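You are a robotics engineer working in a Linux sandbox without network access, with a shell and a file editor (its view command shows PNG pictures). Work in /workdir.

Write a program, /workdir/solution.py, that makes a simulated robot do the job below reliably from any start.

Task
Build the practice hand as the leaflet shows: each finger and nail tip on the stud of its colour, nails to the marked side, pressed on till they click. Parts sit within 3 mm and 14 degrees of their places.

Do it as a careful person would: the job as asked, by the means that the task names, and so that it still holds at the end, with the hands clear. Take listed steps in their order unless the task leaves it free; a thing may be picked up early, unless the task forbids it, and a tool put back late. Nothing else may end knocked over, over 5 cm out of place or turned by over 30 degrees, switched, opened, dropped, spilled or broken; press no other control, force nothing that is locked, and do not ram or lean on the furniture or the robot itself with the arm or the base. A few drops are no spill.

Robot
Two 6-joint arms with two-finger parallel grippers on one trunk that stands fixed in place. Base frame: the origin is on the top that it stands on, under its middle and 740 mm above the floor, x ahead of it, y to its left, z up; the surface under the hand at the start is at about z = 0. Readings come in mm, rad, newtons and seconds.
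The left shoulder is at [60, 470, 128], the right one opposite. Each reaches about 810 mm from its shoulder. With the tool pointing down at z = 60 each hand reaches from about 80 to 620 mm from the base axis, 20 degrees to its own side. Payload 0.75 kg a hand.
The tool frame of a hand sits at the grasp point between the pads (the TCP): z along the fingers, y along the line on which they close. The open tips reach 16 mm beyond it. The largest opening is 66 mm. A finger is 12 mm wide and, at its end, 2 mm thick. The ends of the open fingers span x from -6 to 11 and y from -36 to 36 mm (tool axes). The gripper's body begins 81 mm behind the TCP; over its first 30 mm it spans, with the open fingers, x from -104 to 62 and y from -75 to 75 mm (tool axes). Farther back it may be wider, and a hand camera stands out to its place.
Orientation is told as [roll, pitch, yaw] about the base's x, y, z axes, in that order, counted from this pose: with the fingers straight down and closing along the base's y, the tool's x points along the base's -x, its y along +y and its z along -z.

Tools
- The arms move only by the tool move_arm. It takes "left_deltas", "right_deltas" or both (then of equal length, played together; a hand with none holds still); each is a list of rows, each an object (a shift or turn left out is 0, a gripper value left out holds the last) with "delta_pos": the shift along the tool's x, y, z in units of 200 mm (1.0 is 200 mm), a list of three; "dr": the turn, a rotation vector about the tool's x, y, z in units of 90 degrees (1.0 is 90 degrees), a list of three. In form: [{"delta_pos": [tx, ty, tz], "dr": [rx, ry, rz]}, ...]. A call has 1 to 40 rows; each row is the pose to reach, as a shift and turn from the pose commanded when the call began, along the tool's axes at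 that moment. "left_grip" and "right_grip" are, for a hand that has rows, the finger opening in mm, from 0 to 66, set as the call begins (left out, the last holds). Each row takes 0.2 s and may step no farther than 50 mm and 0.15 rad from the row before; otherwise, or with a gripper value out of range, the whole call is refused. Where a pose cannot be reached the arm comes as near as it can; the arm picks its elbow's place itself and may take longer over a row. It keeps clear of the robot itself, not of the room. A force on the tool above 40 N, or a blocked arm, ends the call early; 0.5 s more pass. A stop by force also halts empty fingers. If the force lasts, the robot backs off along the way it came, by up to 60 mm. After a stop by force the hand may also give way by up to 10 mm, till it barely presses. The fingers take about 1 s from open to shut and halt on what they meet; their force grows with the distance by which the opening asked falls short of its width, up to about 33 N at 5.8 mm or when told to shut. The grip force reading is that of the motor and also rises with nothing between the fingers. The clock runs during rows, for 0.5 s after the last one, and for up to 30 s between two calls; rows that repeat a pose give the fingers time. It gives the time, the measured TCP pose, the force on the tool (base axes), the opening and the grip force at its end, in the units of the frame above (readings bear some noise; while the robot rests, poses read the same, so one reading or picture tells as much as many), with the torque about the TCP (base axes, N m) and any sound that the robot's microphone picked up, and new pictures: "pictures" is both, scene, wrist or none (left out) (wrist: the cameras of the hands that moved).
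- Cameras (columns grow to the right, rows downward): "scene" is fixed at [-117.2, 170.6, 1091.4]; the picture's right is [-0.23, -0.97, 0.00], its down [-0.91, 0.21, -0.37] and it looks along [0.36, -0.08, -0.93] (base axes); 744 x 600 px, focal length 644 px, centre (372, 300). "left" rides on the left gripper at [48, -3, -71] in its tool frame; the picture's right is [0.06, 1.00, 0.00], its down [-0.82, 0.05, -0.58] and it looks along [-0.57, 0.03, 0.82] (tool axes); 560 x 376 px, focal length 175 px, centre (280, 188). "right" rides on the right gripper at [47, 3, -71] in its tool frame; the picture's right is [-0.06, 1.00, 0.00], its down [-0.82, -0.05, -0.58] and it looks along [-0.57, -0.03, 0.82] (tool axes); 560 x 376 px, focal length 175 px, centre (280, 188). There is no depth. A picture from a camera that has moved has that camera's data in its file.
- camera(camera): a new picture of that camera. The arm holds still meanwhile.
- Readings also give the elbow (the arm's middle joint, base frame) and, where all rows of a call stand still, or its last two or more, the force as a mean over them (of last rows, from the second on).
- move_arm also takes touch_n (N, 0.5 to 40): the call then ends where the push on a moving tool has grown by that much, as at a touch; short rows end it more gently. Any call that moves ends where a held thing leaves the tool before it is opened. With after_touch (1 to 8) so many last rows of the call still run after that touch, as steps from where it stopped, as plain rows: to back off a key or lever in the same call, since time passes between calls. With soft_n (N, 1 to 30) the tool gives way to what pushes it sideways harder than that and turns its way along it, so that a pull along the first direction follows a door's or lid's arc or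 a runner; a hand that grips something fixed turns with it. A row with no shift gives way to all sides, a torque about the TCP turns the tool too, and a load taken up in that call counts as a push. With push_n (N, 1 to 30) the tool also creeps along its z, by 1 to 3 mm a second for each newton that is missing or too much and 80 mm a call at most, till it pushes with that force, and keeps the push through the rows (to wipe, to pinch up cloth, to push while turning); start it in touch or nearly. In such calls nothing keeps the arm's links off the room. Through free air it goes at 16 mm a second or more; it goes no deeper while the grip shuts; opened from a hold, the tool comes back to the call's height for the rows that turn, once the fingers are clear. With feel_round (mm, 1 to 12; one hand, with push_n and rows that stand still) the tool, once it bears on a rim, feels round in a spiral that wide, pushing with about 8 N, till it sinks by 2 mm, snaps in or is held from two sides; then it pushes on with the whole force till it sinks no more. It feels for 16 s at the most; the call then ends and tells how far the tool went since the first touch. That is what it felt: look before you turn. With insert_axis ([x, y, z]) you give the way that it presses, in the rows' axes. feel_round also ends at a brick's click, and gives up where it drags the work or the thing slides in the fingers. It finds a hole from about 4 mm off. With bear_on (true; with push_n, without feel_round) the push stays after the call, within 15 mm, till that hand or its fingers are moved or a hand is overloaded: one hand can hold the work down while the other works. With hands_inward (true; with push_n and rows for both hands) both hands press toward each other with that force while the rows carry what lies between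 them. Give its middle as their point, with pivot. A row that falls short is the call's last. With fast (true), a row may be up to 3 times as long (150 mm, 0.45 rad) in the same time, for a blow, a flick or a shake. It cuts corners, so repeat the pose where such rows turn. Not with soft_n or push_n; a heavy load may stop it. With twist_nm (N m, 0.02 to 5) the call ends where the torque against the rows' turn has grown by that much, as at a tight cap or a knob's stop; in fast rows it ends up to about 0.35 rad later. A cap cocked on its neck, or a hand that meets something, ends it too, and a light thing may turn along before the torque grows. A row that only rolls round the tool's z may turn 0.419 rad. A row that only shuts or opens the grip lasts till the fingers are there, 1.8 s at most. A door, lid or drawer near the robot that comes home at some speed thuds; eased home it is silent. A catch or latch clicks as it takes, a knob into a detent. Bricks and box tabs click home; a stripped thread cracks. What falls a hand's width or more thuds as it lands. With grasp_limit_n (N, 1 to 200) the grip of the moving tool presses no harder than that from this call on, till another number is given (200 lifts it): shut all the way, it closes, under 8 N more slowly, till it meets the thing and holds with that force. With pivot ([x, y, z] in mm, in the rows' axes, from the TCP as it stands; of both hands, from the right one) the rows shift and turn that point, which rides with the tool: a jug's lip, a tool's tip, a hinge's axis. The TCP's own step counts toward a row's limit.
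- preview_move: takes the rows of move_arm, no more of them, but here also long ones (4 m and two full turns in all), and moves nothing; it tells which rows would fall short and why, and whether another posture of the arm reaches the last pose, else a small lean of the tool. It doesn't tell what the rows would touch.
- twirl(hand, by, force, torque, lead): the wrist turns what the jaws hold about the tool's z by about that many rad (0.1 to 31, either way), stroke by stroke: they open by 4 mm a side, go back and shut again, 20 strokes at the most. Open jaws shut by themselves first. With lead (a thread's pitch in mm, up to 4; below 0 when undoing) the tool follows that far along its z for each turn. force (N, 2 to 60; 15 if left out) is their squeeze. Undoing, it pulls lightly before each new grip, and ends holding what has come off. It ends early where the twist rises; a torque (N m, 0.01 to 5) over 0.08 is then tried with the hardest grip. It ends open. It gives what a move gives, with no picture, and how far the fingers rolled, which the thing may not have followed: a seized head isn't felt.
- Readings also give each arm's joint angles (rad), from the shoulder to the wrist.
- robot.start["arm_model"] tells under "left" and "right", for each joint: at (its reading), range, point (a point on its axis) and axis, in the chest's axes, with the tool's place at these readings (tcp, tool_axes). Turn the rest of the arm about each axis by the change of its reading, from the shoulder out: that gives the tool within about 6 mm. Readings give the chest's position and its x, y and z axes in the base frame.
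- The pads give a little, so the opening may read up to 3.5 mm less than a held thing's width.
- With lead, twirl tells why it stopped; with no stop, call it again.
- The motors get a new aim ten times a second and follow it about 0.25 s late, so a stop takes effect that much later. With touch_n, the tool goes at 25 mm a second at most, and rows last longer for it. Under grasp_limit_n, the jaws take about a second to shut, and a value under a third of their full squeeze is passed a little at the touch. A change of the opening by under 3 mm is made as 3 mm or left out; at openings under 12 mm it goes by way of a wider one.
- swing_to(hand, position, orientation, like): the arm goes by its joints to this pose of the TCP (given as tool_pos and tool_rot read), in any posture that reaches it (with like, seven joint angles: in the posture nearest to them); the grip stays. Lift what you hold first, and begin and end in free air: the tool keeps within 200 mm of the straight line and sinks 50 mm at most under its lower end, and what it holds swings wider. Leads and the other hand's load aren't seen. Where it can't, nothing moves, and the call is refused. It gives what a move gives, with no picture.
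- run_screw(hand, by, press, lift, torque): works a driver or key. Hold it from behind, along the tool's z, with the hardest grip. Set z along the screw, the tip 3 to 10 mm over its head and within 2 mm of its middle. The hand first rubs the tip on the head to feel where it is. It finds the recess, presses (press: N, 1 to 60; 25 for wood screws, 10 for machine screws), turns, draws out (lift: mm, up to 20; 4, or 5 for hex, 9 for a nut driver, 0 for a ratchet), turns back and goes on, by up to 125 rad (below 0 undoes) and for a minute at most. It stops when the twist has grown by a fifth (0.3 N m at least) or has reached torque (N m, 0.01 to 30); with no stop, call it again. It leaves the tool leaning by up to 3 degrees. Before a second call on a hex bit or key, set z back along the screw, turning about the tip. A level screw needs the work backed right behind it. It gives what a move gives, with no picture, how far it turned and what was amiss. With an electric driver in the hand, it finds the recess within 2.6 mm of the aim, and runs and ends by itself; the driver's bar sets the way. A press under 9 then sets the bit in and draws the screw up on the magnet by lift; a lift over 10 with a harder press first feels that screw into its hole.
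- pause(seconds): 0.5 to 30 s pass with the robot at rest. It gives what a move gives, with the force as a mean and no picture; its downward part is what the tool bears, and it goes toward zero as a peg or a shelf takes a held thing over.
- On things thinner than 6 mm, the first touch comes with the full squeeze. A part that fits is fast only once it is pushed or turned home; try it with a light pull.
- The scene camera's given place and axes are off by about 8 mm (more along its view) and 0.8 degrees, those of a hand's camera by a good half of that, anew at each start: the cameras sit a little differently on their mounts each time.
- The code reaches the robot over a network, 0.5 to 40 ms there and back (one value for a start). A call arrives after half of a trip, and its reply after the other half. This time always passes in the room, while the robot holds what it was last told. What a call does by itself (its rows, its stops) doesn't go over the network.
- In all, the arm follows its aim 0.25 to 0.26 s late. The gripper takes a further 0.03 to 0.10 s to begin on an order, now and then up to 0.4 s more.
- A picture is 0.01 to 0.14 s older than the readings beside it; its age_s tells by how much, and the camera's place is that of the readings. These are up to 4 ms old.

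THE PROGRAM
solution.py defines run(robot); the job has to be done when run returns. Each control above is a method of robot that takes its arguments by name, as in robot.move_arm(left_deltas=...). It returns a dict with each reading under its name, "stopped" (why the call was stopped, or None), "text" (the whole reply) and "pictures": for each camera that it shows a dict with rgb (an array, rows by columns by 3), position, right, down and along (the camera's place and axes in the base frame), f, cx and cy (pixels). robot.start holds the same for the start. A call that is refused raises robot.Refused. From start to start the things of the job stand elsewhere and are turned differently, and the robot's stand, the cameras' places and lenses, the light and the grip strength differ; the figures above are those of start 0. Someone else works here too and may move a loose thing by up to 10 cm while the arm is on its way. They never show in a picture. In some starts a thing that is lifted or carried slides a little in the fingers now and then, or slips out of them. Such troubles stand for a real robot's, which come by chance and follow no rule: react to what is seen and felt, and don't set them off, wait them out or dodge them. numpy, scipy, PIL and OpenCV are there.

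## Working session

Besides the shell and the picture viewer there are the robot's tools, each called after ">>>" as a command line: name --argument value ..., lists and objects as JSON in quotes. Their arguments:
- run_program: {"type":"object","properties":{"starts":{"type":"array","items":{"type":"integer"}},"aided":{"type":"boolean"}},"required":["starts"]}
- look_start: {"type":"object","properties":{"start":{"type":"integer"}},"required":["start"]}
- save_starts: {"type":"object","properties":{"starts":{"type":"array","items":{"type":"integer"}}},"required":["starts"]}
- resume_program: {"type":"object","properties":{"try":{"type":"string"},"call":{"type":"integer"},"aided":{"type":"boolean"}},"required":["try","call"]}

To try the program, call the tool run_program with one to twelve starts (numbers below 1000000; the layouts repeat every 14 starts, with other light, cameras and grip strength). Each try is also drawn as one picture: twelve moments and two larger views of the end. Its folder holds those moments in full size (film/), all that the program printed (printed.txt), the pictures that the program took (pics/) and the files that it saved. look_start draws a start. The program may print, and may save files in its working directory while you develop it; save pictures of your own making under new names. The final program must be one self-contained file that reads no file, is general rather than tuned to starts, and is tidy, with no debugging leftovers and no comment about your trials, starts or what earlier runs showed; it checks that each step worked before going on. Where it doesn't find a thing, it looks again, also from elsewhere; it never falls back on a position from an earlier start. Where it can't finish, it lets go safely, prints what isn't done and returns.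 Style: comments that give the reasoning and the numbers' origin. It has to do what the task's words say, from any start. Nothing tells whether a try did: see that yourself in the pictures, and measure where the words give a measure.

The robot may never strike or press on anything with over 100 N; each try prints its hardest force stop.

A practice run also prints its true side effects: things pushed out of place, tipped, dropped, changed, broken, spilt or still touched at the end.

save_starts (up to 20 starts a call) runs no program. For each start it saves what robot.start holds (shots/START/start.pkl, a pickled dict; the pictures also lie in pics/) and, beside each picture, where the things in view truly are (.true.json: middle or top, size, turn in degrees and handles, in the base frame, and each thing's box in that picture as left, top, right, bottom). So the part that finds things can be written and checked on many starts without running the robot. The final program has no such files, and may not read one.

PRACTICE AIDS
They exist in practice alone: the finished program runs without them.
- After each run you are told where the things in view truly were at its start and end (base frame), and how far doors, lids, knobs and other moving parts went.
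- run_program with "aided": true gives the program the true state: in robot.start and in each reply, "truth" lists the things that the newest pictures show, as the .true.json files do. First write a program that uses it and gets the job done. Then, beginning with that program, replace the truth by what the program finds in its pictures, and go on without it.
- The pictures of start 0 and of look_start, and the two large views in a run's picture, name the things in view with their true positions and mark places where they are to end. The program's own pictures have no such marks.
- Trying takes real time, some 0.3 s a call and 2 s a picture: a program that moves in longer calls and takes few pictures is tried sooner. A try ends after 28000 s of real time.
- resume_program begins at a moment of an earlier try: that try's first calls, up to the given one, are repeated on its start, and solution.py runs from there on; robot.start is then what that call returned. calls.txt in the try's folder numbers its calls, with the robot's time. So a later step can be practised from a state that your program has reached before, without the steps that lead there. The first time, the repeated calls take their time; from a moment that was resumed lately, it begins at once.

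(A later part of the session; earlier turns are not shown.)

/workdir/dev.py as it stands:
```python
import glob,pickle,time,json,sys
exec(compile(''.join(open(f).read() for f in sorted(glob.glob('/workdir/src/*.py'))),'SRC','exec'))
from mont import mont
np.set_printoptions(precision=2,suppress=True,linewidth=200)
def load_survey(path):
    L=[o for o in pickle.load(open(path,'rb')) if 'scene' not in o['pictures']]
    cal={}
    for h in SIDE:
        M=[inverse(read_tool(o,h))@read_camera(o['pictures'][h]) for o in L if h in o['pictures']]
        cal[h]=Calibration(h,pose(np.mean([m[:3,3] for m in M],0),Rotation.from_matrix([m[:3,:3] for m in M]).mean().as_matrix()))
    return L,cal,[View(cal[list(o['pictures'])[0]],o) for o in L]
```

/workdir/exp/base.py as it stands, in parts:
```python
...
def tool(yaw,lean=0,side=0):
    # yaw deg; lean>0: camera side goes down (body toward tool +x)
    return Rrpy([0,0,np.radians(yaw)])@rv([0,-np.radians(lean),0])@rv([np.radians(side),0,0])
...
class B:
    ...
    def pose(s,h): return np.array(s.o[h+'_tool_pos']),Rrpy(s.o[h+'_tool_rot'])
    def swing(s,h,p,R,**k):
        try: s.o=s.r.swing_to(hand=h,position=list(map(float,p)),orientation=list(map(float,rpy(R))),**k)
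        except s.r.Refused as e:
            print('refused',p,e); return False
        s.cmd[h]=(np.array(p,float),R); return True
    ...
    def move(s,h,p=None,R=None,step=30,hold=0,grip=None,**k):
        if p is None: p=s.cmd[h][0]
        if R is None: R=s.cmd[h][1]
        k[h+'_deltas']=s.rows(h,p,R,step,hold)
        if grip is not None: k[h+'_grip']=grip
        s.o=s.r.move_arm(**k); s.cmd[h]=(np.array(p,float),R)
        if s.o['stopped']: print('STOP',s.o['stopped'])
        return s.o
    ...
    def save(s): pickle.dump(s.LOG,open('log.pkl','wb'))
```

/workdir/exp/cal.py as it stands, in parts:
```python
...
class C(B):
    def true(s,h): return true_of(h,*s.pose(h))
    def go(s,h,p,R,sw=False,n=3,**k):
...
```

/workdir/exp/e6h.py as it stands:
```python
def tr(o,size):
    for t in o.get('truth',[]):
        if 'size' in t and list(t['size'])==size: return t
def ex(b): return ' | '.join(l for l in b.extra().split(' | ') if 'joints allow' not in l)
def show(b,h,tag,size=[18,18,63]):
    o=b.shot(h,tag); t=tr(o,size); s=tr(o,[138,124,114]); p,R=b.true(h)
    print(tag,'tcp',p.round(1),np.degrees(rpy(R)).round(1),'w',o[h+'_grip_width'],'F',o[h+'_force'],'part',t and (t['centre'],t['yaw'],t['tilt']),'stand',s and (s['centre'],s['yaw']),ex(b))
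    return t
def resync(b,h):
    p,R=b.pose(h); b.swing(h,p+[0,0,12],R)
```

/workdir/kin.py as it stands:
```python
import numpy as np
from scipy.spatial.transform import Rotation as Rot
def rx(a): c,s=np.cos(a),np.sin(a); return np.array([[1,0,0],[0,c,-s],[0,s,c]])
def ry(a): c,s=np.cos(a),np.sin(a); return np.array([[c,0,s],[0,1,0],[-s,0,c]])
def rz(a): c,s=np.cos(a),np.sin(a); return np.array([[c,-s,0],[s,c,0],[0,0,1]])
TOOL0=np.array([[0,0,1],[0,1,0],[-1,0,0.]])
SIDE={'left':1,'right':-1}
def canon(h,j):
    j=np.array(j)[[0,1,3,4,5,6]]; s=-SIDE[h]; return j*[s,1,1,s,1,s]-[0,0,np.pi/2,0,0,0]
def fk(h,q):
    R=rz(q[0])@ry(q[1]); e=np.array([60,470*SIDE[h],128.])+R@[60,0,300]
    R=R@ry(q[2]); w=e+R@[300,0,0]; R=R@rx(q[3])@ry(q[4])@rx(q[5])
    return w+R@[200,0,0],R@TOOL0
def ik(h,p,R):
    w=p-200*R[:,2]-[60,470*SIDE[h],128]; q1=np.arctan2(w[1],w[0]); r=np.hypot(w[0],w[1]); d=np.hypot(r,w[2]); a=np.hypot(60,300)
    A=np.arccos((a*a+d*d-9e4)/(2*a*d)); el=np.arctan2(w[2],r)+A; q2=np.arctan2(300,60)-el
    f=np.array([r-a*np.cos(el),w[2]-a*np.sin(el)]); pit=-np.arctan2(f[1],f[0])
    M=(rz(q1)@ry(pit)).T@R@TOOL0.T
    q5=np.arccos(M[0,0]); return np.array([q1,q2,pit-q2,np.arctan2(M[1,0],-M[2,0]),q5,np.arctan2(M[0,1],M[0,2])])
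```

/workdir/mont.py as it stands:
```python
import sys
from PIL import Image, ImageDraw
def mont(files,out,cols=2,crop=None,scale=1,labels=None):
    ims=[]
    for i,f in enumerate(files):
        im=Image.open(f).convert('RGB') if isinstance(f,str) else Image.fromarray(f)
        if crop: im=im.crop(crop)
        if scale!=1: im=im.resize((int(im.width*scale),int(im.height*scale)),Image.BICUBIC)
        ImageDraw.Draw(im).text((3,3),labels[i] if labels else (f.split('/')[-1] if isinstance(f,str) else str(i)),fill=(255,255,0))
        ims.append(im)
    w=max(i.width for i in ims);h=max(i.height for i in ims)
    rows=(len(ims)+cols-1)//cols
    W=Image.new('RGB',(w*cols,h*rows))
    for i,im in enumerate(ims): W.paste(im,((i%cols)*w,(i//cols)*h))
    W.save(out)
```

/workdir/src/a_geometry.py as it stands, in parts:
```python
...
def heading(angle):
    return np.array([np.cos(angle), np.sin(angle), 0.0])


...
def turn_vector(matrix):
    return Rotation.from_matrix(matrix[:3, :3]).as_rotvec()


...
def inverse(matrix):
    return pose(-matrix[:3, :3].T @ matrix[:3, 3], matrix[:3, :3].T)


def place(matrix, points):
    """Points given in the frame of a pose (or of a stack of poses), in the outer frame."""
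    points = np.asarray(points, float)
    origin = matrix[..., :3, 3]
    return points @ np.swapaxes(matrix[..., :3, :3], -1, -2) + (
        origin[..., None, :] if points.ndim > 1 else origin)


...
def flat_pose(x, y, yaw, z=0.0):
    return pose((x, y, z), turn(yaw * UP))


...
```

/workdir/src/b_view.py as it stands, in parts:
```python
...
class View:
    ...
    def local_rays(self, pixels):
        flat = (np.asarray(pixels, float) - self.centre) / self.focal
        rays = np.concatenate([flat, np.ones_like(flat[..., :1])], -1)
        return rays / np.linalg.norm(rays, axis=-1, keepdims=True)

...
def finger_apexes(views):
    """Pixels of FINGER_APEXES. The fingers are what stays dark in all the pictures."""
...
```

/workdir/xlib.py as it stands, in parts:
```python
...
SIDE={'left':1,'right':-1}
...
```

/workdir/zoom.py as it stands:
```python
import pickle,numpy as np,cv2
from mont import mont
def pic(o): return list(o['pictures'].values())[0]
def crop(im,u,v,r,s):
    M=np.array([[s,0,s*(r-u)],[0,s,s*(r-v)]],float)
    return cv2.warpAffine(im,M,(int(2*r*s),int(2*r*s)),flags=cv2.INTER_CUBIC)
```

>>> resume_program --try "010_start0" --call 24 --aided true

```text
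start 0: the program ran to its end; ended at 102 s after 40 calls; force stops 0; side effects: hand middle is still touched; picture: runs/011_start0/film.png
truly, at the start (base frame, mm): practice hand stand middle [256.0, 11.0, 57.0], turned 96.0 degrees; practice thumb middle [120.0, 213.0, 35.0], turned -90.0 degrees; nail tip middle [332.0, -281.0, 8.0], turned -178.0 degrees; yellow banded finger middle [205.0, 213.0, 42.0], turned -55.0 degrees; nail tip middle [189.0, -315.0, 7.0], turned -89.0 degrees; green banded finger middle [165.0, 293.0, 47.0], turned 127.0 degrees; nail tip middle [169.0, -174.0, 35.0], turned -32.0 degrees; blue banded finger middle [177.0, 349.0, 8.0], turned 95.0 degrees; nail tip middle [0.0, -118.0, 8.0], turned -64.0 degrees; purple banded finger middle [273.0, 136.0, 7.0], turned 68.0 degrees; nail tip middle [32.0, -254.0, 6.0], turned -166.0 degrees; practice hand parts board middle [168.0, -213.0, 10.0], turned -92.0 degrees; practice hand parts board middle [165.0, 253.0, 10.0], turned -90.0 degrees; practice hand leaflet middle [471.0, -75.0, 133.0], turned -95.0 degrees; towel middle [420.0, 779.0, 20.0], its own corners [[342.0, 677.0, 22.0], [396.0, 792.0, 2.0], [340.0, 905.0, 8.0], [535.0, 748.0, 3.0]], 36% lying open
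truly, at the end (base frame, mm): practice hand stand middle [249.0, 20.0, 75.0], turned 103.0 degrees; practice thumb middle [118.0, 213.0, 35.0], turned -89.0 degrees; nail tip middle [332.0, -281.0, 8.0], turned -178.0 degrees; yellow banded finger middle [203.0, 214.0, 42.0], turned -54.0 degrees; nail tip middle [189.0, -315.0, 7.0], turned -89.0 degrees; green banded finger middle [252.0, 18.0, 153.0], turned 103.0 degrees; nail tip middle [169.0, -174.0, 35.0], turned -32.0 degrees; blue banded finger middle [177.0, 349.0, 8.0], turned 95.0 degrees; nail tip middle [0.0, -118.0, 8.0], turned -64.0 degrees; purple banded finger middle [273.0, 136.0, 7.0], turned 68.0 degrees; nail tip middle [32.0, -254.0, 6.0], turned -166.0 degrees; practice hand leaflet middle [471.0, -75.0, 133.0], turned -95.0 degrees; practice hand parts board middle [168.0, -213.0, 10.0], turned -92.0 degrees; practice hand parts board middle [163.0, 253.0, 10.0], turned -89.0 degrees
pre[3, 0, 0] tcp [256.9   7.1 146.6] [ -0.2   0.5 -84. ] w 16.4 F [0.3, -2.9, 0.2] part ([259.0, 7.0, 150.0], 97.0, 0) stand ([256.0, 11.0, 57.0], 96.0) 
STOP stopped in row 3 (left hand): it sank and bears again, or is held from two sides; the commanded pose is now the measured one
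42.2 [253.62   7.34 131.65] [1.7, -2.6, 3.4] the left tool went since the first touch: [-4.0, 1.3, -10.1] | heard: snap | stopped in row 3 (left hand): it sank and bears again, or is held from two sides; the commanded pose is now the measured one
post tcp [253.6   7.3 131.8] [  0.4  -1.  -84.2] w 16.4 F [0.5, -1.5, 0.6] part ([256.0, 7.0, 136.0], 96.0, 0) stand ([256.0, 11.0, 57.0], 96.0) 
pulled tcp [252.3  10.4 155.9] [  0.    0.4 -84. ] w 16.2 F [-2.6, 7.9, -11.0] part ([255.0, 9.0, 160.0], 97.0, 0) stand ([254.0, 14.0, 81.0], 97.0) 
pre[0, 3, 0] tcp [254.6   9.9 143.3] [ -0.    1.  -83.9] w 16.2 F [3.0, -6.9, -10.3] part ([257.0, 9.0, 146.0], 97.0, 1) stand ([256.0, 12.0, 68.0], 97.0) 
70.4 [256.62   2.64 133.22] [-2.2, 3.0, 4.2] the left tool went since the first touch: [1.1, -2.0, 0.9]
post tcp [256.6   2.5 133.2] [  0.1  -0.9 -84.5] w 16.2 F [-2.4, 2.7, 4.6] part ([259.0, 1.0, 137.0], 98.0, 2) stand ([258.0, 7.0, 58.0], 98.0) 
pulled tcp [257.8   2.4 155.6] [  0.2  -0.  -84. ] w 16.2 F [-4.2, 8.8, -12.4] part ([261.0, 1.0, 159.0], 98.0, 1) stand ([260.0, 7.0, 81.0], 98.0) 
pre[0, -3, 0] tcp [252.7   2.8 139.8] [ -0.3   0.7 -83.9] w 16.2 F [3.4, -6.8, -8.0] part ([255.0, 2.0, 143.0], 99.0, 1) stand ([254.0, 6.0, 65.0], 99.0) 
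98.2 [248.51   4.54 134.06] [4.4, -13.2, 3.1] the left tool went since the first touch: [-3.0, 3.0, 2.2]
post tcp [248.5   4.7 134.2] [ -0.1  -1.4 -85.8] w 16.2 F [4.4, -13.8, 2.7] part ([251.0, 4.0, 138.0], 100.0, 2) stand ([251.0, 5.0, 59.0], 100.0) 
pulled tcp [250.6  14.9 156.9] [ -0.7   1.3 -85.4] w 16.0 F [-3.7, 8.4, -11.9] part ([253.0, 15.0, 161.0], 103.0, 4) stand ([251.0, 14.0, 82.0], 102.0)
```

```bash
cd /workdir
cat > exp/e6.py <<'E'
def run(robot):
    b=C(robot); h='left'; resync(b,h)
    for dy in (90,30,20,14,8):
        R=tool(-84+dy); p=np.array([256.5,6.3,150])-rz(np.radians(dy))@[2.6,-0.3,0]
        b.go(h,p+[0,0,10],R,n=2); b.go(h,p,R,n=3); show(b,h,'pre%s'%dy)
        b.move(h,hold=2,push_n=15,feel_round=3); print(b.o['time'],b.true(h)[0],b.o['left_force'],ex(b))
        heard='snap' in b.o['text']
        t=show(b,h,'post')
        if heard: break
        p,Q=b.pose(h); b.swing(h,p+[0,0,30],Q)
    b.move(h,grip=30,hold=3); show(b,h,'open')
    b.save()
E
cat kin.py exp/base.py exp/cal.py exp/e6h.py exp/e6.py > solution.py
```

```text
(no output)
```

>>> resume_program --try "010_start0" --call 24 --aided true

```text
start 0: the program ran to its end; ended at 142 s after 58 calls; force stops 0; side effects: none; picture: runs/012_start0/film.png
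truly, at the start (base frame, mm): practice hand stand middle [256.0, 11.0, 57.0], turned 96.0 degrees; practice thumb middle [120.0, 213.0, 35.0], turned -90.0 degrees; nail tip middle [332.0, -281.0, 8.0], turned -178.0 degrees; yellow banded finger middle [205.0, 213.0, 42.0], turned -55.0 degrees; nail tip middle [189.0, -315.0, 7.0], turned -89.0 degrees; green banded finger middle [165.0, 293.0, 47.0], turned 127.0 degrees; nail tip middle [169.0, -174.0, 35.0], turned -32.0 degrees; blue banded finger middle [177.0, 349.0, 8.0], turned 95.0 degrees; nail tip middle [0.0, -118.0, 8.0], turned -64.0 degrees; purple banded finger middle [273.0, 136.0, 7.0], turned 68.0 degrees; nail tip middle [32.0, -254.0, 6.0], turned -166.0 degrees; practice hand parts board middle [168.0, -213.0, 10.0], turned -92.0 degrees; practice hand parts board middle [165.0, 253.0, 10.0], turned -90.0 degrees; practice hand leaflet middle [471.0, -75.0, 133.0], turned -95.0 degrees; towel middle [420.0, 779.0, 20.0], its own corners [[342.0, 677.0, 22.0], [396.0, 792.0, 2.0], [340.0, 905.0, 8.0], [535.0, 748.0, 3.0]], 36% lying open
truly, at the end (base frame, mm): practice hand stand middle [255.0, 8.0, 57.0], turned 98.0 degrees; practice thumb middle [118.0, 213.0, 35.0], turned -89.0 degrees; nail tip middle [332.0, -281.0, 8.0], turned -178.0 degrees; yellow banded finger middle [203.0, 214.0, 42.0], turned -54.0 degrees; nail tip middle [189.0, -315.0, 7.0], turned -89.0 degrees; green banded finger middle [337.0, 34.0, 9.0], turned -8.0 degrees; nail tip middle [169.0, -174.0, 35.0], turned -32.0 degrees; blue banded finger middle [177.0, 349.0, 8.0], turned 95.0 degrees; nail tip middle [0.0, -118.0, 8.0], turned -64.0 degrees; purple banded finger middle [273.0, 136.0, 7.0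], turned 68.0 degrees; nail tip middle [32.0, -254.0, 6.0], turned -166.0 degrees; practice hand leaflet middle [471.0, -75.0, 133.0], turned -95.0 degrees; practice hand parts board middle [168.0, -213.0, 10.0], turned -92.0 degrees; practice hand parts board middle [163.0, 253.0, 10.0], turned -89.0 degrees
7.38] [-3.1, 8.7, 12.9] the left tool went since the first touch: [3.6, 0.9, -4.2]
post tcp [261.6   4.3 137.2] [-0.4  0.1  4.3] w 16.4 F [-3.5, 9.1, 13.5] part ([273.0, 5.0, 140.0], 171.0, 29) stand ([255.0, 10.0, 57.0], 97.0) 
pre30 tcp [253.1   6.5 144.5] [  0.3   0.7 -54. ] w 16.4 F [0.4, 0.2, -0.5] part ([260.0, 0.0, 146.0], 113.0, 30) stand ([255.0, 10.0, 57.0], 97.0) 
STOP stopped in row 3 (left hand): it sank and bears again, or is held from two sides; the commanded pose is now the measured one
69.6 [245.7    9.71 132.46] [1.5, -2.7, 5.6] the left tool went since the first touch: [-8.1, 4.9, -11.1] | stopped in row 3 (left hand): it sank and bears again, or is held from two sides; the commanded pose is now the measured one
post tcp [245.7   9.7 132.4] [  0.   -0.9 -54.8] w 16.4 F [1.5, -3.0, 5.2] part ([255.0, 0.0, 133.0], 110.0, 43) stand ([255.0, 10.0, 57.0], 97.0) 
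pre20 tcp [254.5   5.7 150.4] [ -0.   -0.4 -64. ] w 16.4 F [3.4, -7.3, 0.4] part ([263.0, -5.0, 150.0], 101.0, 44) stand ([255.0, 10.0, 57.0], 97.0) 
STOP stopped in row 3 (left hand): it sank and bears again, or is held from two sides; the commanded pose is now the measured one
87.2 [250.55  11.27 134.39] [-1.0, 2.3, -0.6] the left tool went since the first touch: [-4.4, 6.1, -8.0] | stopped in row 3 (left hand): it sank and bears again, or is held from two sides; the commanded pose is now the measured one
post tcp [250.7  11.7 134.4] [  0.1  -2.5 -64.1] w 16.4 F [-0.2, 2.8, -1.7] part ([259.0, 0.0, 134.0], 100.0, 48) stand ([255.0, 9.0, 57.0], 97.0) 
pre14 tcp [253.9   6.6 150. ] [ -0.    0.2 -70.1] w 16.4 F [3.2, -5.9, 0.8] part ([261.0, -6.0, 149.0], 93.0, 50) stand ([255.0, 9.0, 57.0], 97.0) 
112.8 [251.85   8.67 134.85] [-3.4, 9.1, 7.0] the left tool went since the first touch: [-2.6, 3.1, -4.8]
post tcp [251.9   8.7 134.9] [  0.2  -0.7 -69.5] w 16.6 F [-2.3, 9.8, 8.1] part ([260.0, -5.0, 132.0], 88.0, 60) stand ([255.0, 9.0, 57.0], 98.0) 
pre8 tcp [254.3   6.6 149.1] [ -0.    0.2 -75.6] w 16.6 F [2.0, -5.3, -0.7] part ([261.0, -8.0, 145.0], 81.0, 61) stand ([255.0, 9.0, 57.0], 98.0) 
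138.5 [253.4    6.05 135.97] [-2.7, 1.3, 11.8] the left tool went since the first touch: [-1.5, 0.7, -1.7]
post tcp [253.5   6.  136. ] [ -0.4  -1.  -78.8] w 16.6 F [-1.7, 0.7, 11.8] part ([259.0, -9.0, 132.0], 76.0, 62) stand ([255.0, 8.0, 57.0], 98.0) 
open tcp [253.7   8.5 156.9] [ -0.3   0.3 -78.3] w 30.4 F [-1.6, 4.9, -2.0] part ([337.0, 34.0, 9.0], -8.0, 90) stand ([255.0, 8.0, 57.0], 98.0)
```

```bash
cd /workdir; sed -i 's/for dy in (90,30,20,14,8):/for dy in (20,):/' exp/e6.py; cat kin.py exp/base.py exp/cal.py exp/e6h.py exp/e6.py > solution.py
```

```text
(no output)
```

>>> resume_program --try "010_start0" --call 24 --aided true

```text
start 0: the program ran to its end; ended at 52 s after 12 calls; force stops 0; side effects: none; picture: runs/013_start0/film.png
truly, at the start (base frame, mm): practice hand stand middle [256.0, 11.0, 57.0], turned 96.0 degrees; practice thumb middle [120.0, 213.0, 35.0], turned -90.0 degrees; nail tip middle [332.0, -281.0, 8.0], turned -178.0 degrees; yellow banded finger middle [205.0, 213.0, 42.0], turned -55.0 degrees; nail tip middle [189.0, -315.0, 7.0], turned -89.0 degrees; green banded finger middle [165.0, 293.0, 47.0], turned 127.0 degrees; nail tip middle [169.0, -174.0, 35.0], turned -32.0 degrees; blue banded finger middle [177.0, 349.0, 8.0], turned 95.0 degrees; nail tip middle [0.0, -118.0, 8.0], turned -64.0 degrees; purple banded finger middle [273.0, 136.0, 7.0], turned 68.0 degrees; nail tip middle [32.0, -254.0, 6.0], turned -166.0 degrees; practice hand parts board middle [168.0, -213.0, 10.0], turned -92.0 degrees; practice hand parts board middle [165.0, 253.0, 10.0], turned -90.0 degrees; practice hand leaflet middle [471.0, -75.0, 133.0], turned -95.0 degrees; towel middle [420.0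, 779.0, 20.0], its own corners [[342.0, 677.0, 22.0], [396.0, 792.0, 2.0], [340.0, 905.0, 8.0], [535.0, 748.0, 3.0]], 36% lying open
truly, at the end (base frame, mm): practice hand stand middle [256.0, 11.0, 57.0], turned 97.0 degrees; practice thumb middle [118.0, 213.0, 35.0], turned -89.0 degrees; nail tip middle [332.0, -281.0, 8.0], turned -178.0 degrees; yellow banded finger middle [203.0, 214.0, 42.0], turned -54.0 degrees; nail tip middle [189.0, -315.0, 7.0], turned -89.0 degrees; green banded finger middle [306.0, -112.0, 9.0], turned 39.0 degrees; nail tip middle [169.0, -174.0, 35.0], turned -32.0 degrees; blue banded finger middle [177.0, 349.0, 8.0], turned 95.0 degrees; nail tip middle [0.0, -118.0, 8.0], turned -64.0 degrees; purple banded finger middle [273.0, 136.0, 7.0], turned 68.0 degrees; nail tip middle [32.0, -254.0, 6.0], turned -166.0 degrees; practice hand leaflet middle [471.0, -75.0, 133.0], turned -95.0 degrees; practice hand parts board middle [168.0, -213.0, 10.0], turned -92.0 degrees; practice hand parts board middle [163.0, 253.0, 10.0], turned -89.0 degrees
pre20 tcp [253.5   5.9 150. ] [  0.1   0.5 -64.1] w 16.4 F [-0.1, -1.8, 1.3] part ([257.0, 5.0, 154.0], 116.0, 1) stand ([256.0, 11.0, 57.0], 96.0) 
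47.9 [255.96  -0.53 137.05] [-3.3, 5.2, 11.2] the left tool went since the first touch: [1.9, -5.6, -4.3]
post tcp [256.   -0.5 137.1] [  0.3   0.  -64.8] w 16.4 F [-3.7, 4.3, 10.7] part ([261.0, -5.0, 141.0], 113.0, 23) stand ([256.0, 11.0, 57.0], 96.0) 
open tcp [255.8   0.5 155.8] [  0.3   1.6 -64.4] w 30.4 F [0.4, -1.5, 0.1] part ([306.0, -112.0, 9.0], 39.0, 90) stand ([256.0, 11.0, 57.0], 97.0)
```

```bash
cd /workdir; sed -i 's/for dy in (20,):/for dy in (12,):/' exp/e6.py; cat kin.py exp/base.py exp/cal.py exp/e6h.py exp/e6.py > solution.py
```

```text
(no output)
```

>>> resume_program --try "010_start0" --call 24 --aided true

```text
start 0: the program ran to its end; ended at 42 s after 14 calls; force stops 0; side effects: none; picture: runs/014_start0/film.png
truly, at the start (base frame, mm): practice hand stand middle [256.0, 11.0, 57.0], turned 96.0 degrees; practice thumb middle [120.0, 213.0, 35.0], turned -90.0 degrees; nail tip middle [332.0, -281.0, 8.0], turned -178.0 degrees; yellow banded finger middle [205.0, 213.0, 42.0], turned -55.0 degrees; nail tip middle [189.0, -315.0, 7.0], turned -89.0 degrees; green banded finger middle [165.0, 293.0, 47.0], turned 127.0 degrees; nail tip middle [169.0, -174.0, 35.0], turned -32.0 degrees; blue banded finger middle [177.0, 349.0, 8.0], turned 95.0 degrees; nail tip middle [0.0, -118.0, 8.0], turned -64.0 degrees; purple banded finger middle [273.0, 136.0, 7.0], turned 68.0 degrees; nail tip middle [32.0, -254.0, 6.0], turned -166.0 degrees; practice hand parts board middle [168.0, -213.0, 10.0], turned -92.0 degrees; practice hand parts board middle [165.0, 253.0, 10.0], turned -90.0 degrees; practice hand leaflet middle [471.0, -75.0, 133.0], turned -95.0 degrees; towel middle [420.0, 779.0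, 20.0], its own corners [[342.0, 677.0, 22.0], [396.0, 792.0, 2.0], [340.0, 905.0, 8.0], [535.0, 748.0, 3.0]], 36% lying open
truly, at the end (base frame, mm): practice hand stand middle [256.0, 12.0, 57.0], turned 97.0 degrees; practice thumb middle [118.0, 213.0, 35.0], turned -89.0 degrees; nail tip middle [332.0, -281.0, 8.0], turned -178.0 degrees; yellow banded finger middle [203.0, 214.0, 42.0], turned -54.0 degrees; nail tip middle [189.0, -315.0, 7.0], turned -89.0 degrees; green banded finger middle [122.0, 63.0, 9.0], turned 106.0 degrees; nail tip middle [169.0, -174.0, 35.0], turned -32.0 degrees; blue banded finger middle [177.0, 349.0, 8.0], turned 95.0 degrees; nail tip middle [0.0, -118.0, 8.0], turned -64.0 degrees; purple banded finger middle [273.0, 136.0, 7.0], turned 68.0 degrees; nail tip middle [32.0, -254.0, 6.0], turned -166.0 degrees; practice hand leaflet middle [471.0, -75.0, 133.0], turned -95.0 degrees; practice hand parts board middle [168.0, -213.0, 10.0], turned -92.0 degrees; practice hand parts board middle [163.0, 253.0, 10.0], turned -89.0 degrees
pre12 tcp [253.7   5.7 146.1] [  0.1   0.4 -72.3] w 16.4 F [2.1, -6.1, 0.7] part ([257.0, 5.0, 150.0], 108.0, 1) stand ([256.0, 11.0, 57.0], 96.0) 
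STOP stopped in row 3 (left hand): it sank and bears again, or is held from two sides; the commanded pose is now the measured one
38.0 [252.86   7.61 133.07] [0.4, 2.3, 1.0] the left tool went since the first touch: [-1.6, 3.1, -8.9] | stopped in row 3 (left hand): it sank and bears again, or is held from two sides; the commanded pose is now the measured one
post tcp [252.9   7.7 133.2] [  0.3  -2.3 -72.5] w 16.2 F [-0.8, 2.7, 0.1] part ([255.0, 7.0, 137.0], 108.0, 2) stand ([256.0, 11.0, 57.0], 96.0) 
open tcp [252.6   9.5 152.9] [  0.4  -0.9 -72.2] w 30.2 F [-1.2, 2.8, -0.1] part ([122.0, 63.0, 9.0], 106.0, 90) stand ([256.0, 12.0, 57.0], 97.0)
```

```bash
cd /workdir; export OMP_NUM_THREADS=1 OPENBLAS_NUM_THREADS=1
python3 - <<'E'
from dev import *
import os
print(open('show.py').read()[:1500])
E
ls v | head -50; python3 - <<'E'
import pickle,json,glob
for s in range(14):
    names={}
    for f in glob.glob(f'/workdir/shots/{s}/pics/*.true.json'):
        for t in json.load(open(f))['things']: names[(t['name'],tuple(t['centre']))]=t
    print(s,len([n for n in names if 'nail' in n[0] or 'finger' in n[0] or 'thumb' in n[0]]),end='; ')
E
```

```text
import sys,pickle,json,numpy as np,cv2
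from PIL import Image
for s in range(14):
    t=json.load(open(f'shots/{s}/pics/000_scene.true.json'))
    d=pickle.load(open(f'shots/{s}/start.pkl','rb'))
    p=d['pictures']['scene']
    print('---',s,p['position'],p['along'],p['f'],p['rgb'].shape, d['left_tool_pos'],d['right_tool_pos'])
    for x in t['things']:
        if 'size' in x: print('   ',x['name'],x['centre'],x['size'],x.get('yaw'),x.get('tilt'))
        else: print('   ',x['name'],x['centre'])

a.png
b.png
c.png
leaf0.png
m0.png
m1.png
m2.png
parts0.png
0 10; 1 10; 2 9; 3 10; 4 10; 5 9; 6 10; 7 10; 8 10; 9 10; 10 10; 11 10; 12 10; 13 10; 
```

```bash
cd /workdir; export OMP_NUM_THREADS=1 OPENBLAS_NUM_THREADS=1; cat > mklay.py <<'E'
from dev import *
SZ={(20,40):'Fr',(17,54):'Fy',(18,63):'Fg',(17,58):'Fb',(15,44):'Fp',(18,42):'Nr',(16,38):'Ny',(17,40):'Ng',(16,37):'Nb',(14,35):'Np'}
def key(t):
    if 'size' not in t: return None
    k=SZ.get((t['size'][0],t['size'][2]))
    if k: return k
    if 'board' in t['name']: return 'BL' if t['centre'][1]>0 else 'BR'
    if 'stand' in t['name']: return 'S'
    if t['name']=='practice hand leaflet': return 'L'
if __name__=='__main__':
  LAY={}
  for s in range(14):
    T=[t for f in glob.glob(f'shots/{s}/pics/*.true.json') for t in json.load(open(f))['things']]
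    for f in glob.glob(f'runs/006_start{s}/log.pkl'): T+=[t for o in pickle.load(open(f,'rb')) for t in o.get('truth',[])]
    LAY[s]={key(t):t for t in T[::-1] if key(t)}
  pickle.dump(LAY,open('layouts.pkl','wb'))
  ims=[]
  for s,L in LAY.items():
    im=np.full((430,700,3),230,np.uint8); P=lambda p:(np.array([350-0.8*p[1],350-0.8*p[0]])*16).astype(np.int32)
    def poly(pts,c): cv2.fillConvexPoly(im,np.array([P(p) for p in pts]),c,cv2.LINE_AA,4)
    def box(c,yaw,a,b): return [np.array(c)+i*a*heading(yaw)+j*b*heading(yaw+np.pi/2) for i,j in((1,1),(1,-1),(-1,-1),(-1,1))]
    for k in('BL','BR'): poly(box(L[k]['centre'],L[k]['yaw']*DEG,85,120),(210,170,110))
    poly(box(L['L']['centre'],L['L']['yaw']*DEG,210,96),(255,255,255))
    S=L['S']; c=np.array(S['centre'])+7*heading(S['yaw']*DEG); cv2.circle(im,tuple(P(c)),int(62*.8*16),(40,40,40),-1,cv2.LINE_AA,4); poly(box(S['centre']-7*heading(S['yaw']*DEG),S['yaw']*DEG,62,10),(200,170,150))
    for c,r in(((0,0),45),((60,470),100),((60,-470),100)): cv2.circle(im,tuple(P(c)),int(r*.8*16),(120,120,120),-1,cv2.LINE_AA,4)
    txt=[]
    for k,t in L.items():
        if k[0] not in 'FN': continue
        col=dict(r=(220,0,0),y=(200,200,0),g=(0,150,0),b=(0,0,220),p=(150,0,200))[k[1]]; r=t['size'][0]/2
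        if t['tilt']<10: cv2.circle(im,tuple(P(t['centre'])),int(r*.8*16),col,-1,cv2.LINE_AA,4)
        else:
            poly(box(t['centre'],t['yaw']*DEG,r,t['size'][2]/2),col)
            B=L['BL' if t['centre'][1]>0 else 'BR']; loc=place(inverse(flat_pose(*B['centre'][:2],B['yaw']*DEG+np.pi/2)),t['centre']); d=abs(loc[:2])-BOARD_HALF
            gap=np.linalg.norm(np.maximum(d,0))+min(d.max(),0)-r; a=(t['yaw']-B['yaw']+(0 if d[1]>d[0] else 90)+90)%180-90
            if gap<16: txt.append('%s g%.0f a%.0f z%.0f t%d'%(k,gap,a,t['centre'][2],t['tilt']))
    print(s,'; '.join(txt)); ims.append(im)
  mont(ims,'v/a.png',cols=3,scale=0.85)
E
python3 mklay.py
```

```text
0 Np g7 a16 z6 t99; Fb g2 a5 z8 t90; Ny g8 a3 z7 t99
1 Fp g0 a0 z8 t89; Ng g12 a46 z9 t87; Fy g6 a-8 z8 t89; Nr g5 a0 z9 t90
2 Nb g7 a8 z7 t99; Fb g3 a-12 z8 t90; Ng g1 a14 z8 t99; Nr g1 a14 z8 t99
3 Np g1 a-17 z6 t100; Fb g11 a5 z8 t90; Ng g9 a4 z7 t99; Ny g-1 a2 z7 t99; Fr g1 a9 z10 t89
4 Np g11 a-9 z6 t99; Nb g9 a39 z7 t99; Fb g13 a-72 z16 t72; Ng g2 a31 z7 t99; Fy g5 a3 z8 t89
5 Np g0 a-71 z6 t99; Fp g1 a0 z8 t89; Ng g2 a0 z9 t86; Fg g3 a-3 z9 t90; Ny g2 a-8 z8 t90; Fy g10 a-6 z8 t90; Nr g5 a27 z8 t99; Fr g5 a0 z10 t89
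6 Fp g5 a3 z7 t90; Ng g11 a3 z9 t86; Fg g3 a-7 z9 t90; Ny g2 a3 z7 t99
7 Fp g3 a9 z7 t90; Fb g3 a-15 z8 t90; Ng g10 a-22 z8 t90; Ny g12 a-11 z7 t99; Fy g1 a3 z8 t89; Nr g9 a-5 z8 t99Traceback (most recent call last):
  File "/workdir/mklay.py", line 22, in <module>
    for k in('BL','BR'): poly(box(L[k]['centre'],L[k]['yaw']*DEG,85,120),(210,170,110))
                                  ~^^^
KeyError: 'BL'
```

View /workdir/v/a.png

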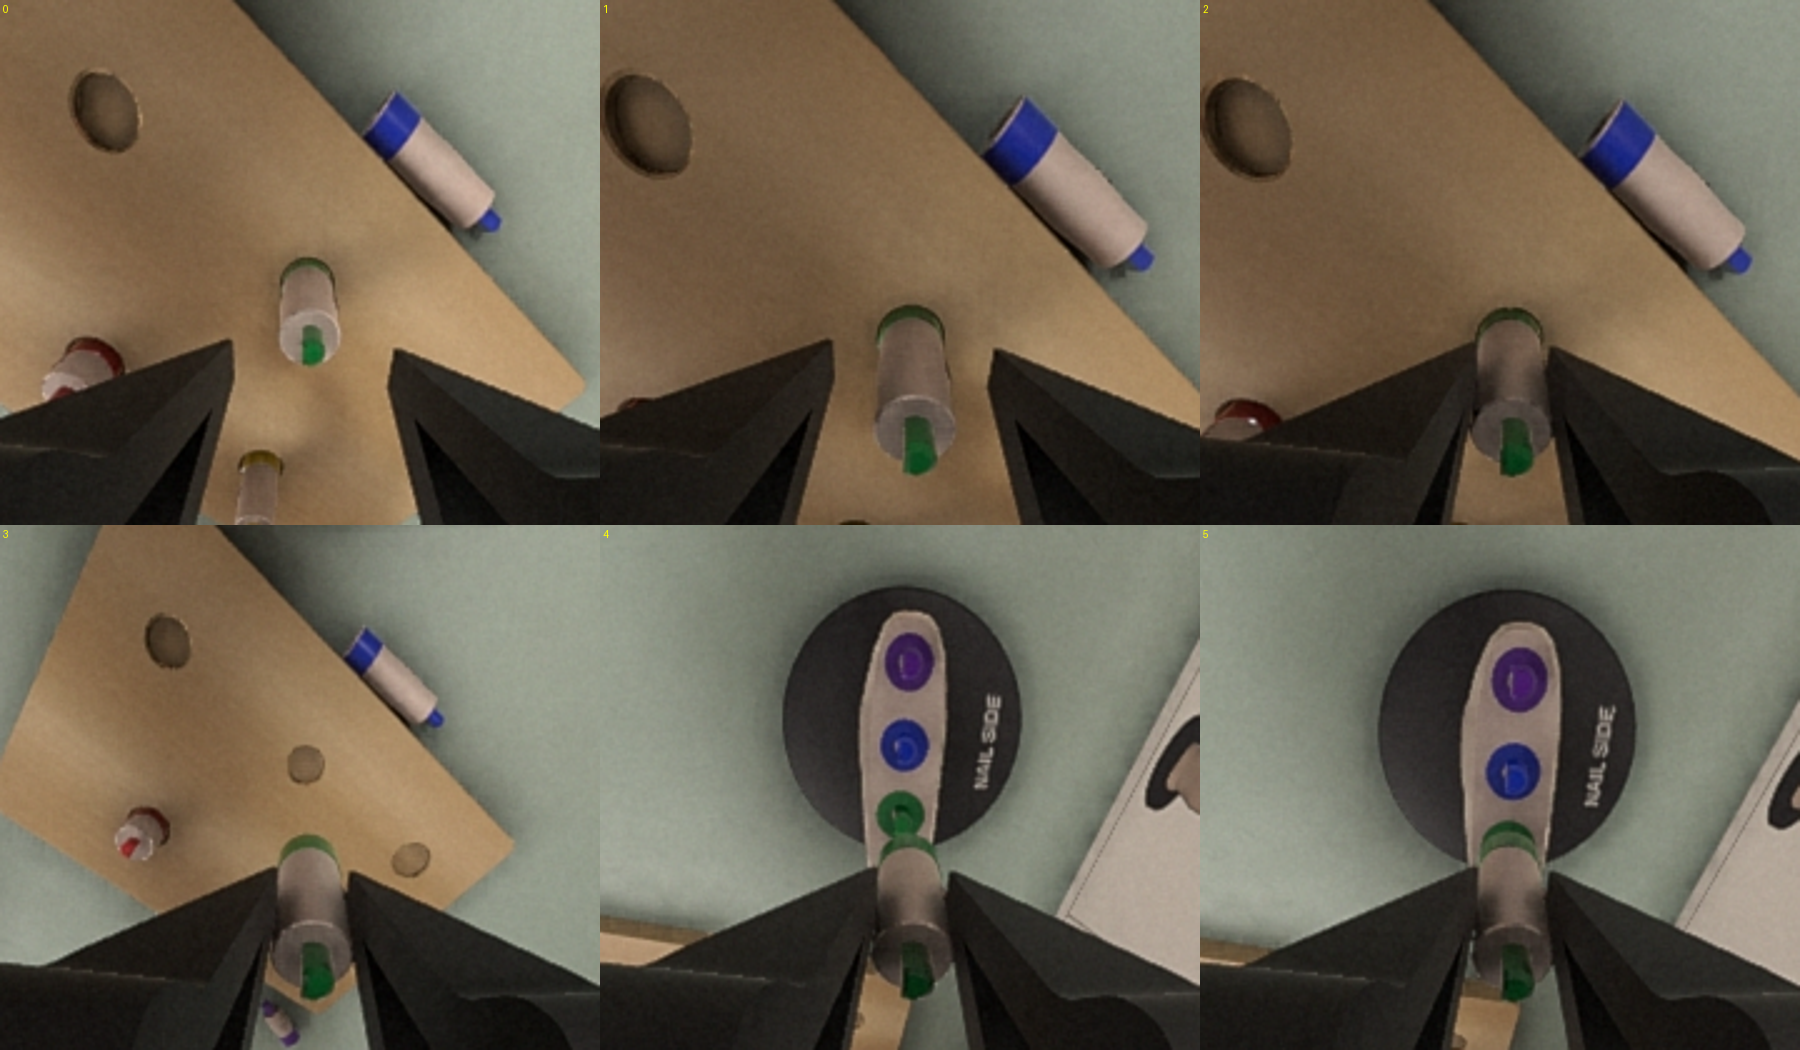

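```bash
cd /workdir; export OMP_NUM_THREADS=1 OPENBLAS_NUM_THREADS=1; cat > t_apex.py <<'E'
from dev import *
R=[]
for s in range(1,8):
    L,cal,V=load_survey(glob.glob(f'runs/00[67]_start{s}/log.pkl')[0])
    for h in SIDE:
        own=[v for v in V if v.calibration is cal[h]]; ap=finger_apexes(own); M=cal[h].given_mount
        r=own[0].local_rays(ap)@M[:3,:3].T; P=M[:3,3]+r*(16-M[2,3])/r[:,2:]
        R.append(P); print(s,h,M[:3,3].round(1),(turn_vector(M)/DEG).round(1),ap.ravel().round(1),P[:,:2].ravel().round(1),round(P[1,1]-P[0,1],1),own[0].opening)
R=np.array(R); print(R.mean(0),R.std(0)); print(R[::2].mean(0),R[1::2].mean(0))
E
python3 t_apex.py; python3 -c "
import pickle,json
from zoom import *
L=pickle.load(open('runs/005_start0/log.pkl','rb'))
mont([pic(L[i])['rgb'] for i in (36,37)],'v/a.png',cols=1,crop=(170,130,400,230),scale=6)
"
```

```text
1 left [ 47.3  -2.6 -70.9] [-28.1 -26.5  83.6] [233.6 142.3 331.6 148.8] [ 13.5 -24.4  13.   26.5] 50.9 66.0
1 right [ 47.3   3.  -71.4] [-26.9 -28.5  90.2] [227.  142.3 335.6 136.2] [ 16.3 -26.2  16.2  29.2] 55.4 66.0
2 left [ 47.5  -2.6 -70.9] [-28.1 -26.4  83.6] [231.5 147.3 331.2 153.7] [ 10.9 -25.7  10.4  27. ] 52.7 65.9
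2 right [ 47.5   3.1 -71.4] [-26.8 -28.5  90.2] [229.1 160.7 330.9 155.3] [  6.2 -27.4   6.1  28. ] 55.4 65.9
3 left [ 47.4  -2.5 -70.7] [-28.1 -26.5  83.7] [233.5 156.8 334.7 162.2] [  5.5 -25.    5.5  30. ] 55.0 65.9
3 right [ 47.2   3.1 -71.3] [-26.8 -28.5  90.3] [226.4 152.3 328.6 147.3] [ 10.9 -27.7  10.4  26.3] 54.0 65.9
4 left [ 47.7  -3.1 -70.8] [-28.1 -26.4  83.6] [234.2 144.1 339.8 149.9] [ 12.9 -24.6  13.1  30.4] 55.0 66.0
4 right [ 47.6   2.7 -71.1] [-26.9 -28.5  90.2] [231.2 159.4 325.1 154. ] [  7.1 -26.3   7.2  24.5] 50.8 66.0
5 left [ 47.2  -2.7 -71. ] [-28.1 -26.4  83.6] [227.7 152.3 325.8 159. ] [  7.6 -28.1   6.9  24.7] 52.7 65.9
5 right [ 47.2   2.8 -71.4] [-26.9 -28.5  90.1] [237.7 164.8 335.3 159.5] [  3.1 -23.4   3.1  30.5] 53.8 65.9
6 left [ 47.2  -2.6 -71.1] [-28.1 -26.5  83.7] [221.4 137.4 325.9 144. ] [ 15.5 -30.4  15.2  23. ] 53.4 65.9
6 right [ 47.3   3.  -71.3] [-26.9 -28.5  90.3] [227.7 156.6 325.7 150.9] [  8.5 -27.7   8.5  24.9] 52.6 65.9
7 left [ 47.7  -2.9 -71. ] [-28.  -26.5  83.6] [222.9 148.2 325.1 154.4] [ 10.3 -30.6  10.1  23.4] 54.0 66.1
7 right [ 47.6   2.9 -71.1] [-26.9 -28.5  90.2] [225.4 154.8 325.2 149.5] [ 10.  -28.6   9.9  24.5] 53.1 66.1
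[[  9.86 -26.86  16.  ]
 [  9.68  26.64  16.  ]] [[3.7  2.1  0.  ]
 [3.63 2.53 0.  ]]
[[ 10.88 -26.96  16.  ]
 [ 10.59  26.43  16.  ]] [[  8.85 -26.76  16.  ]
 [  8.77  26.85  16.  ]]
```

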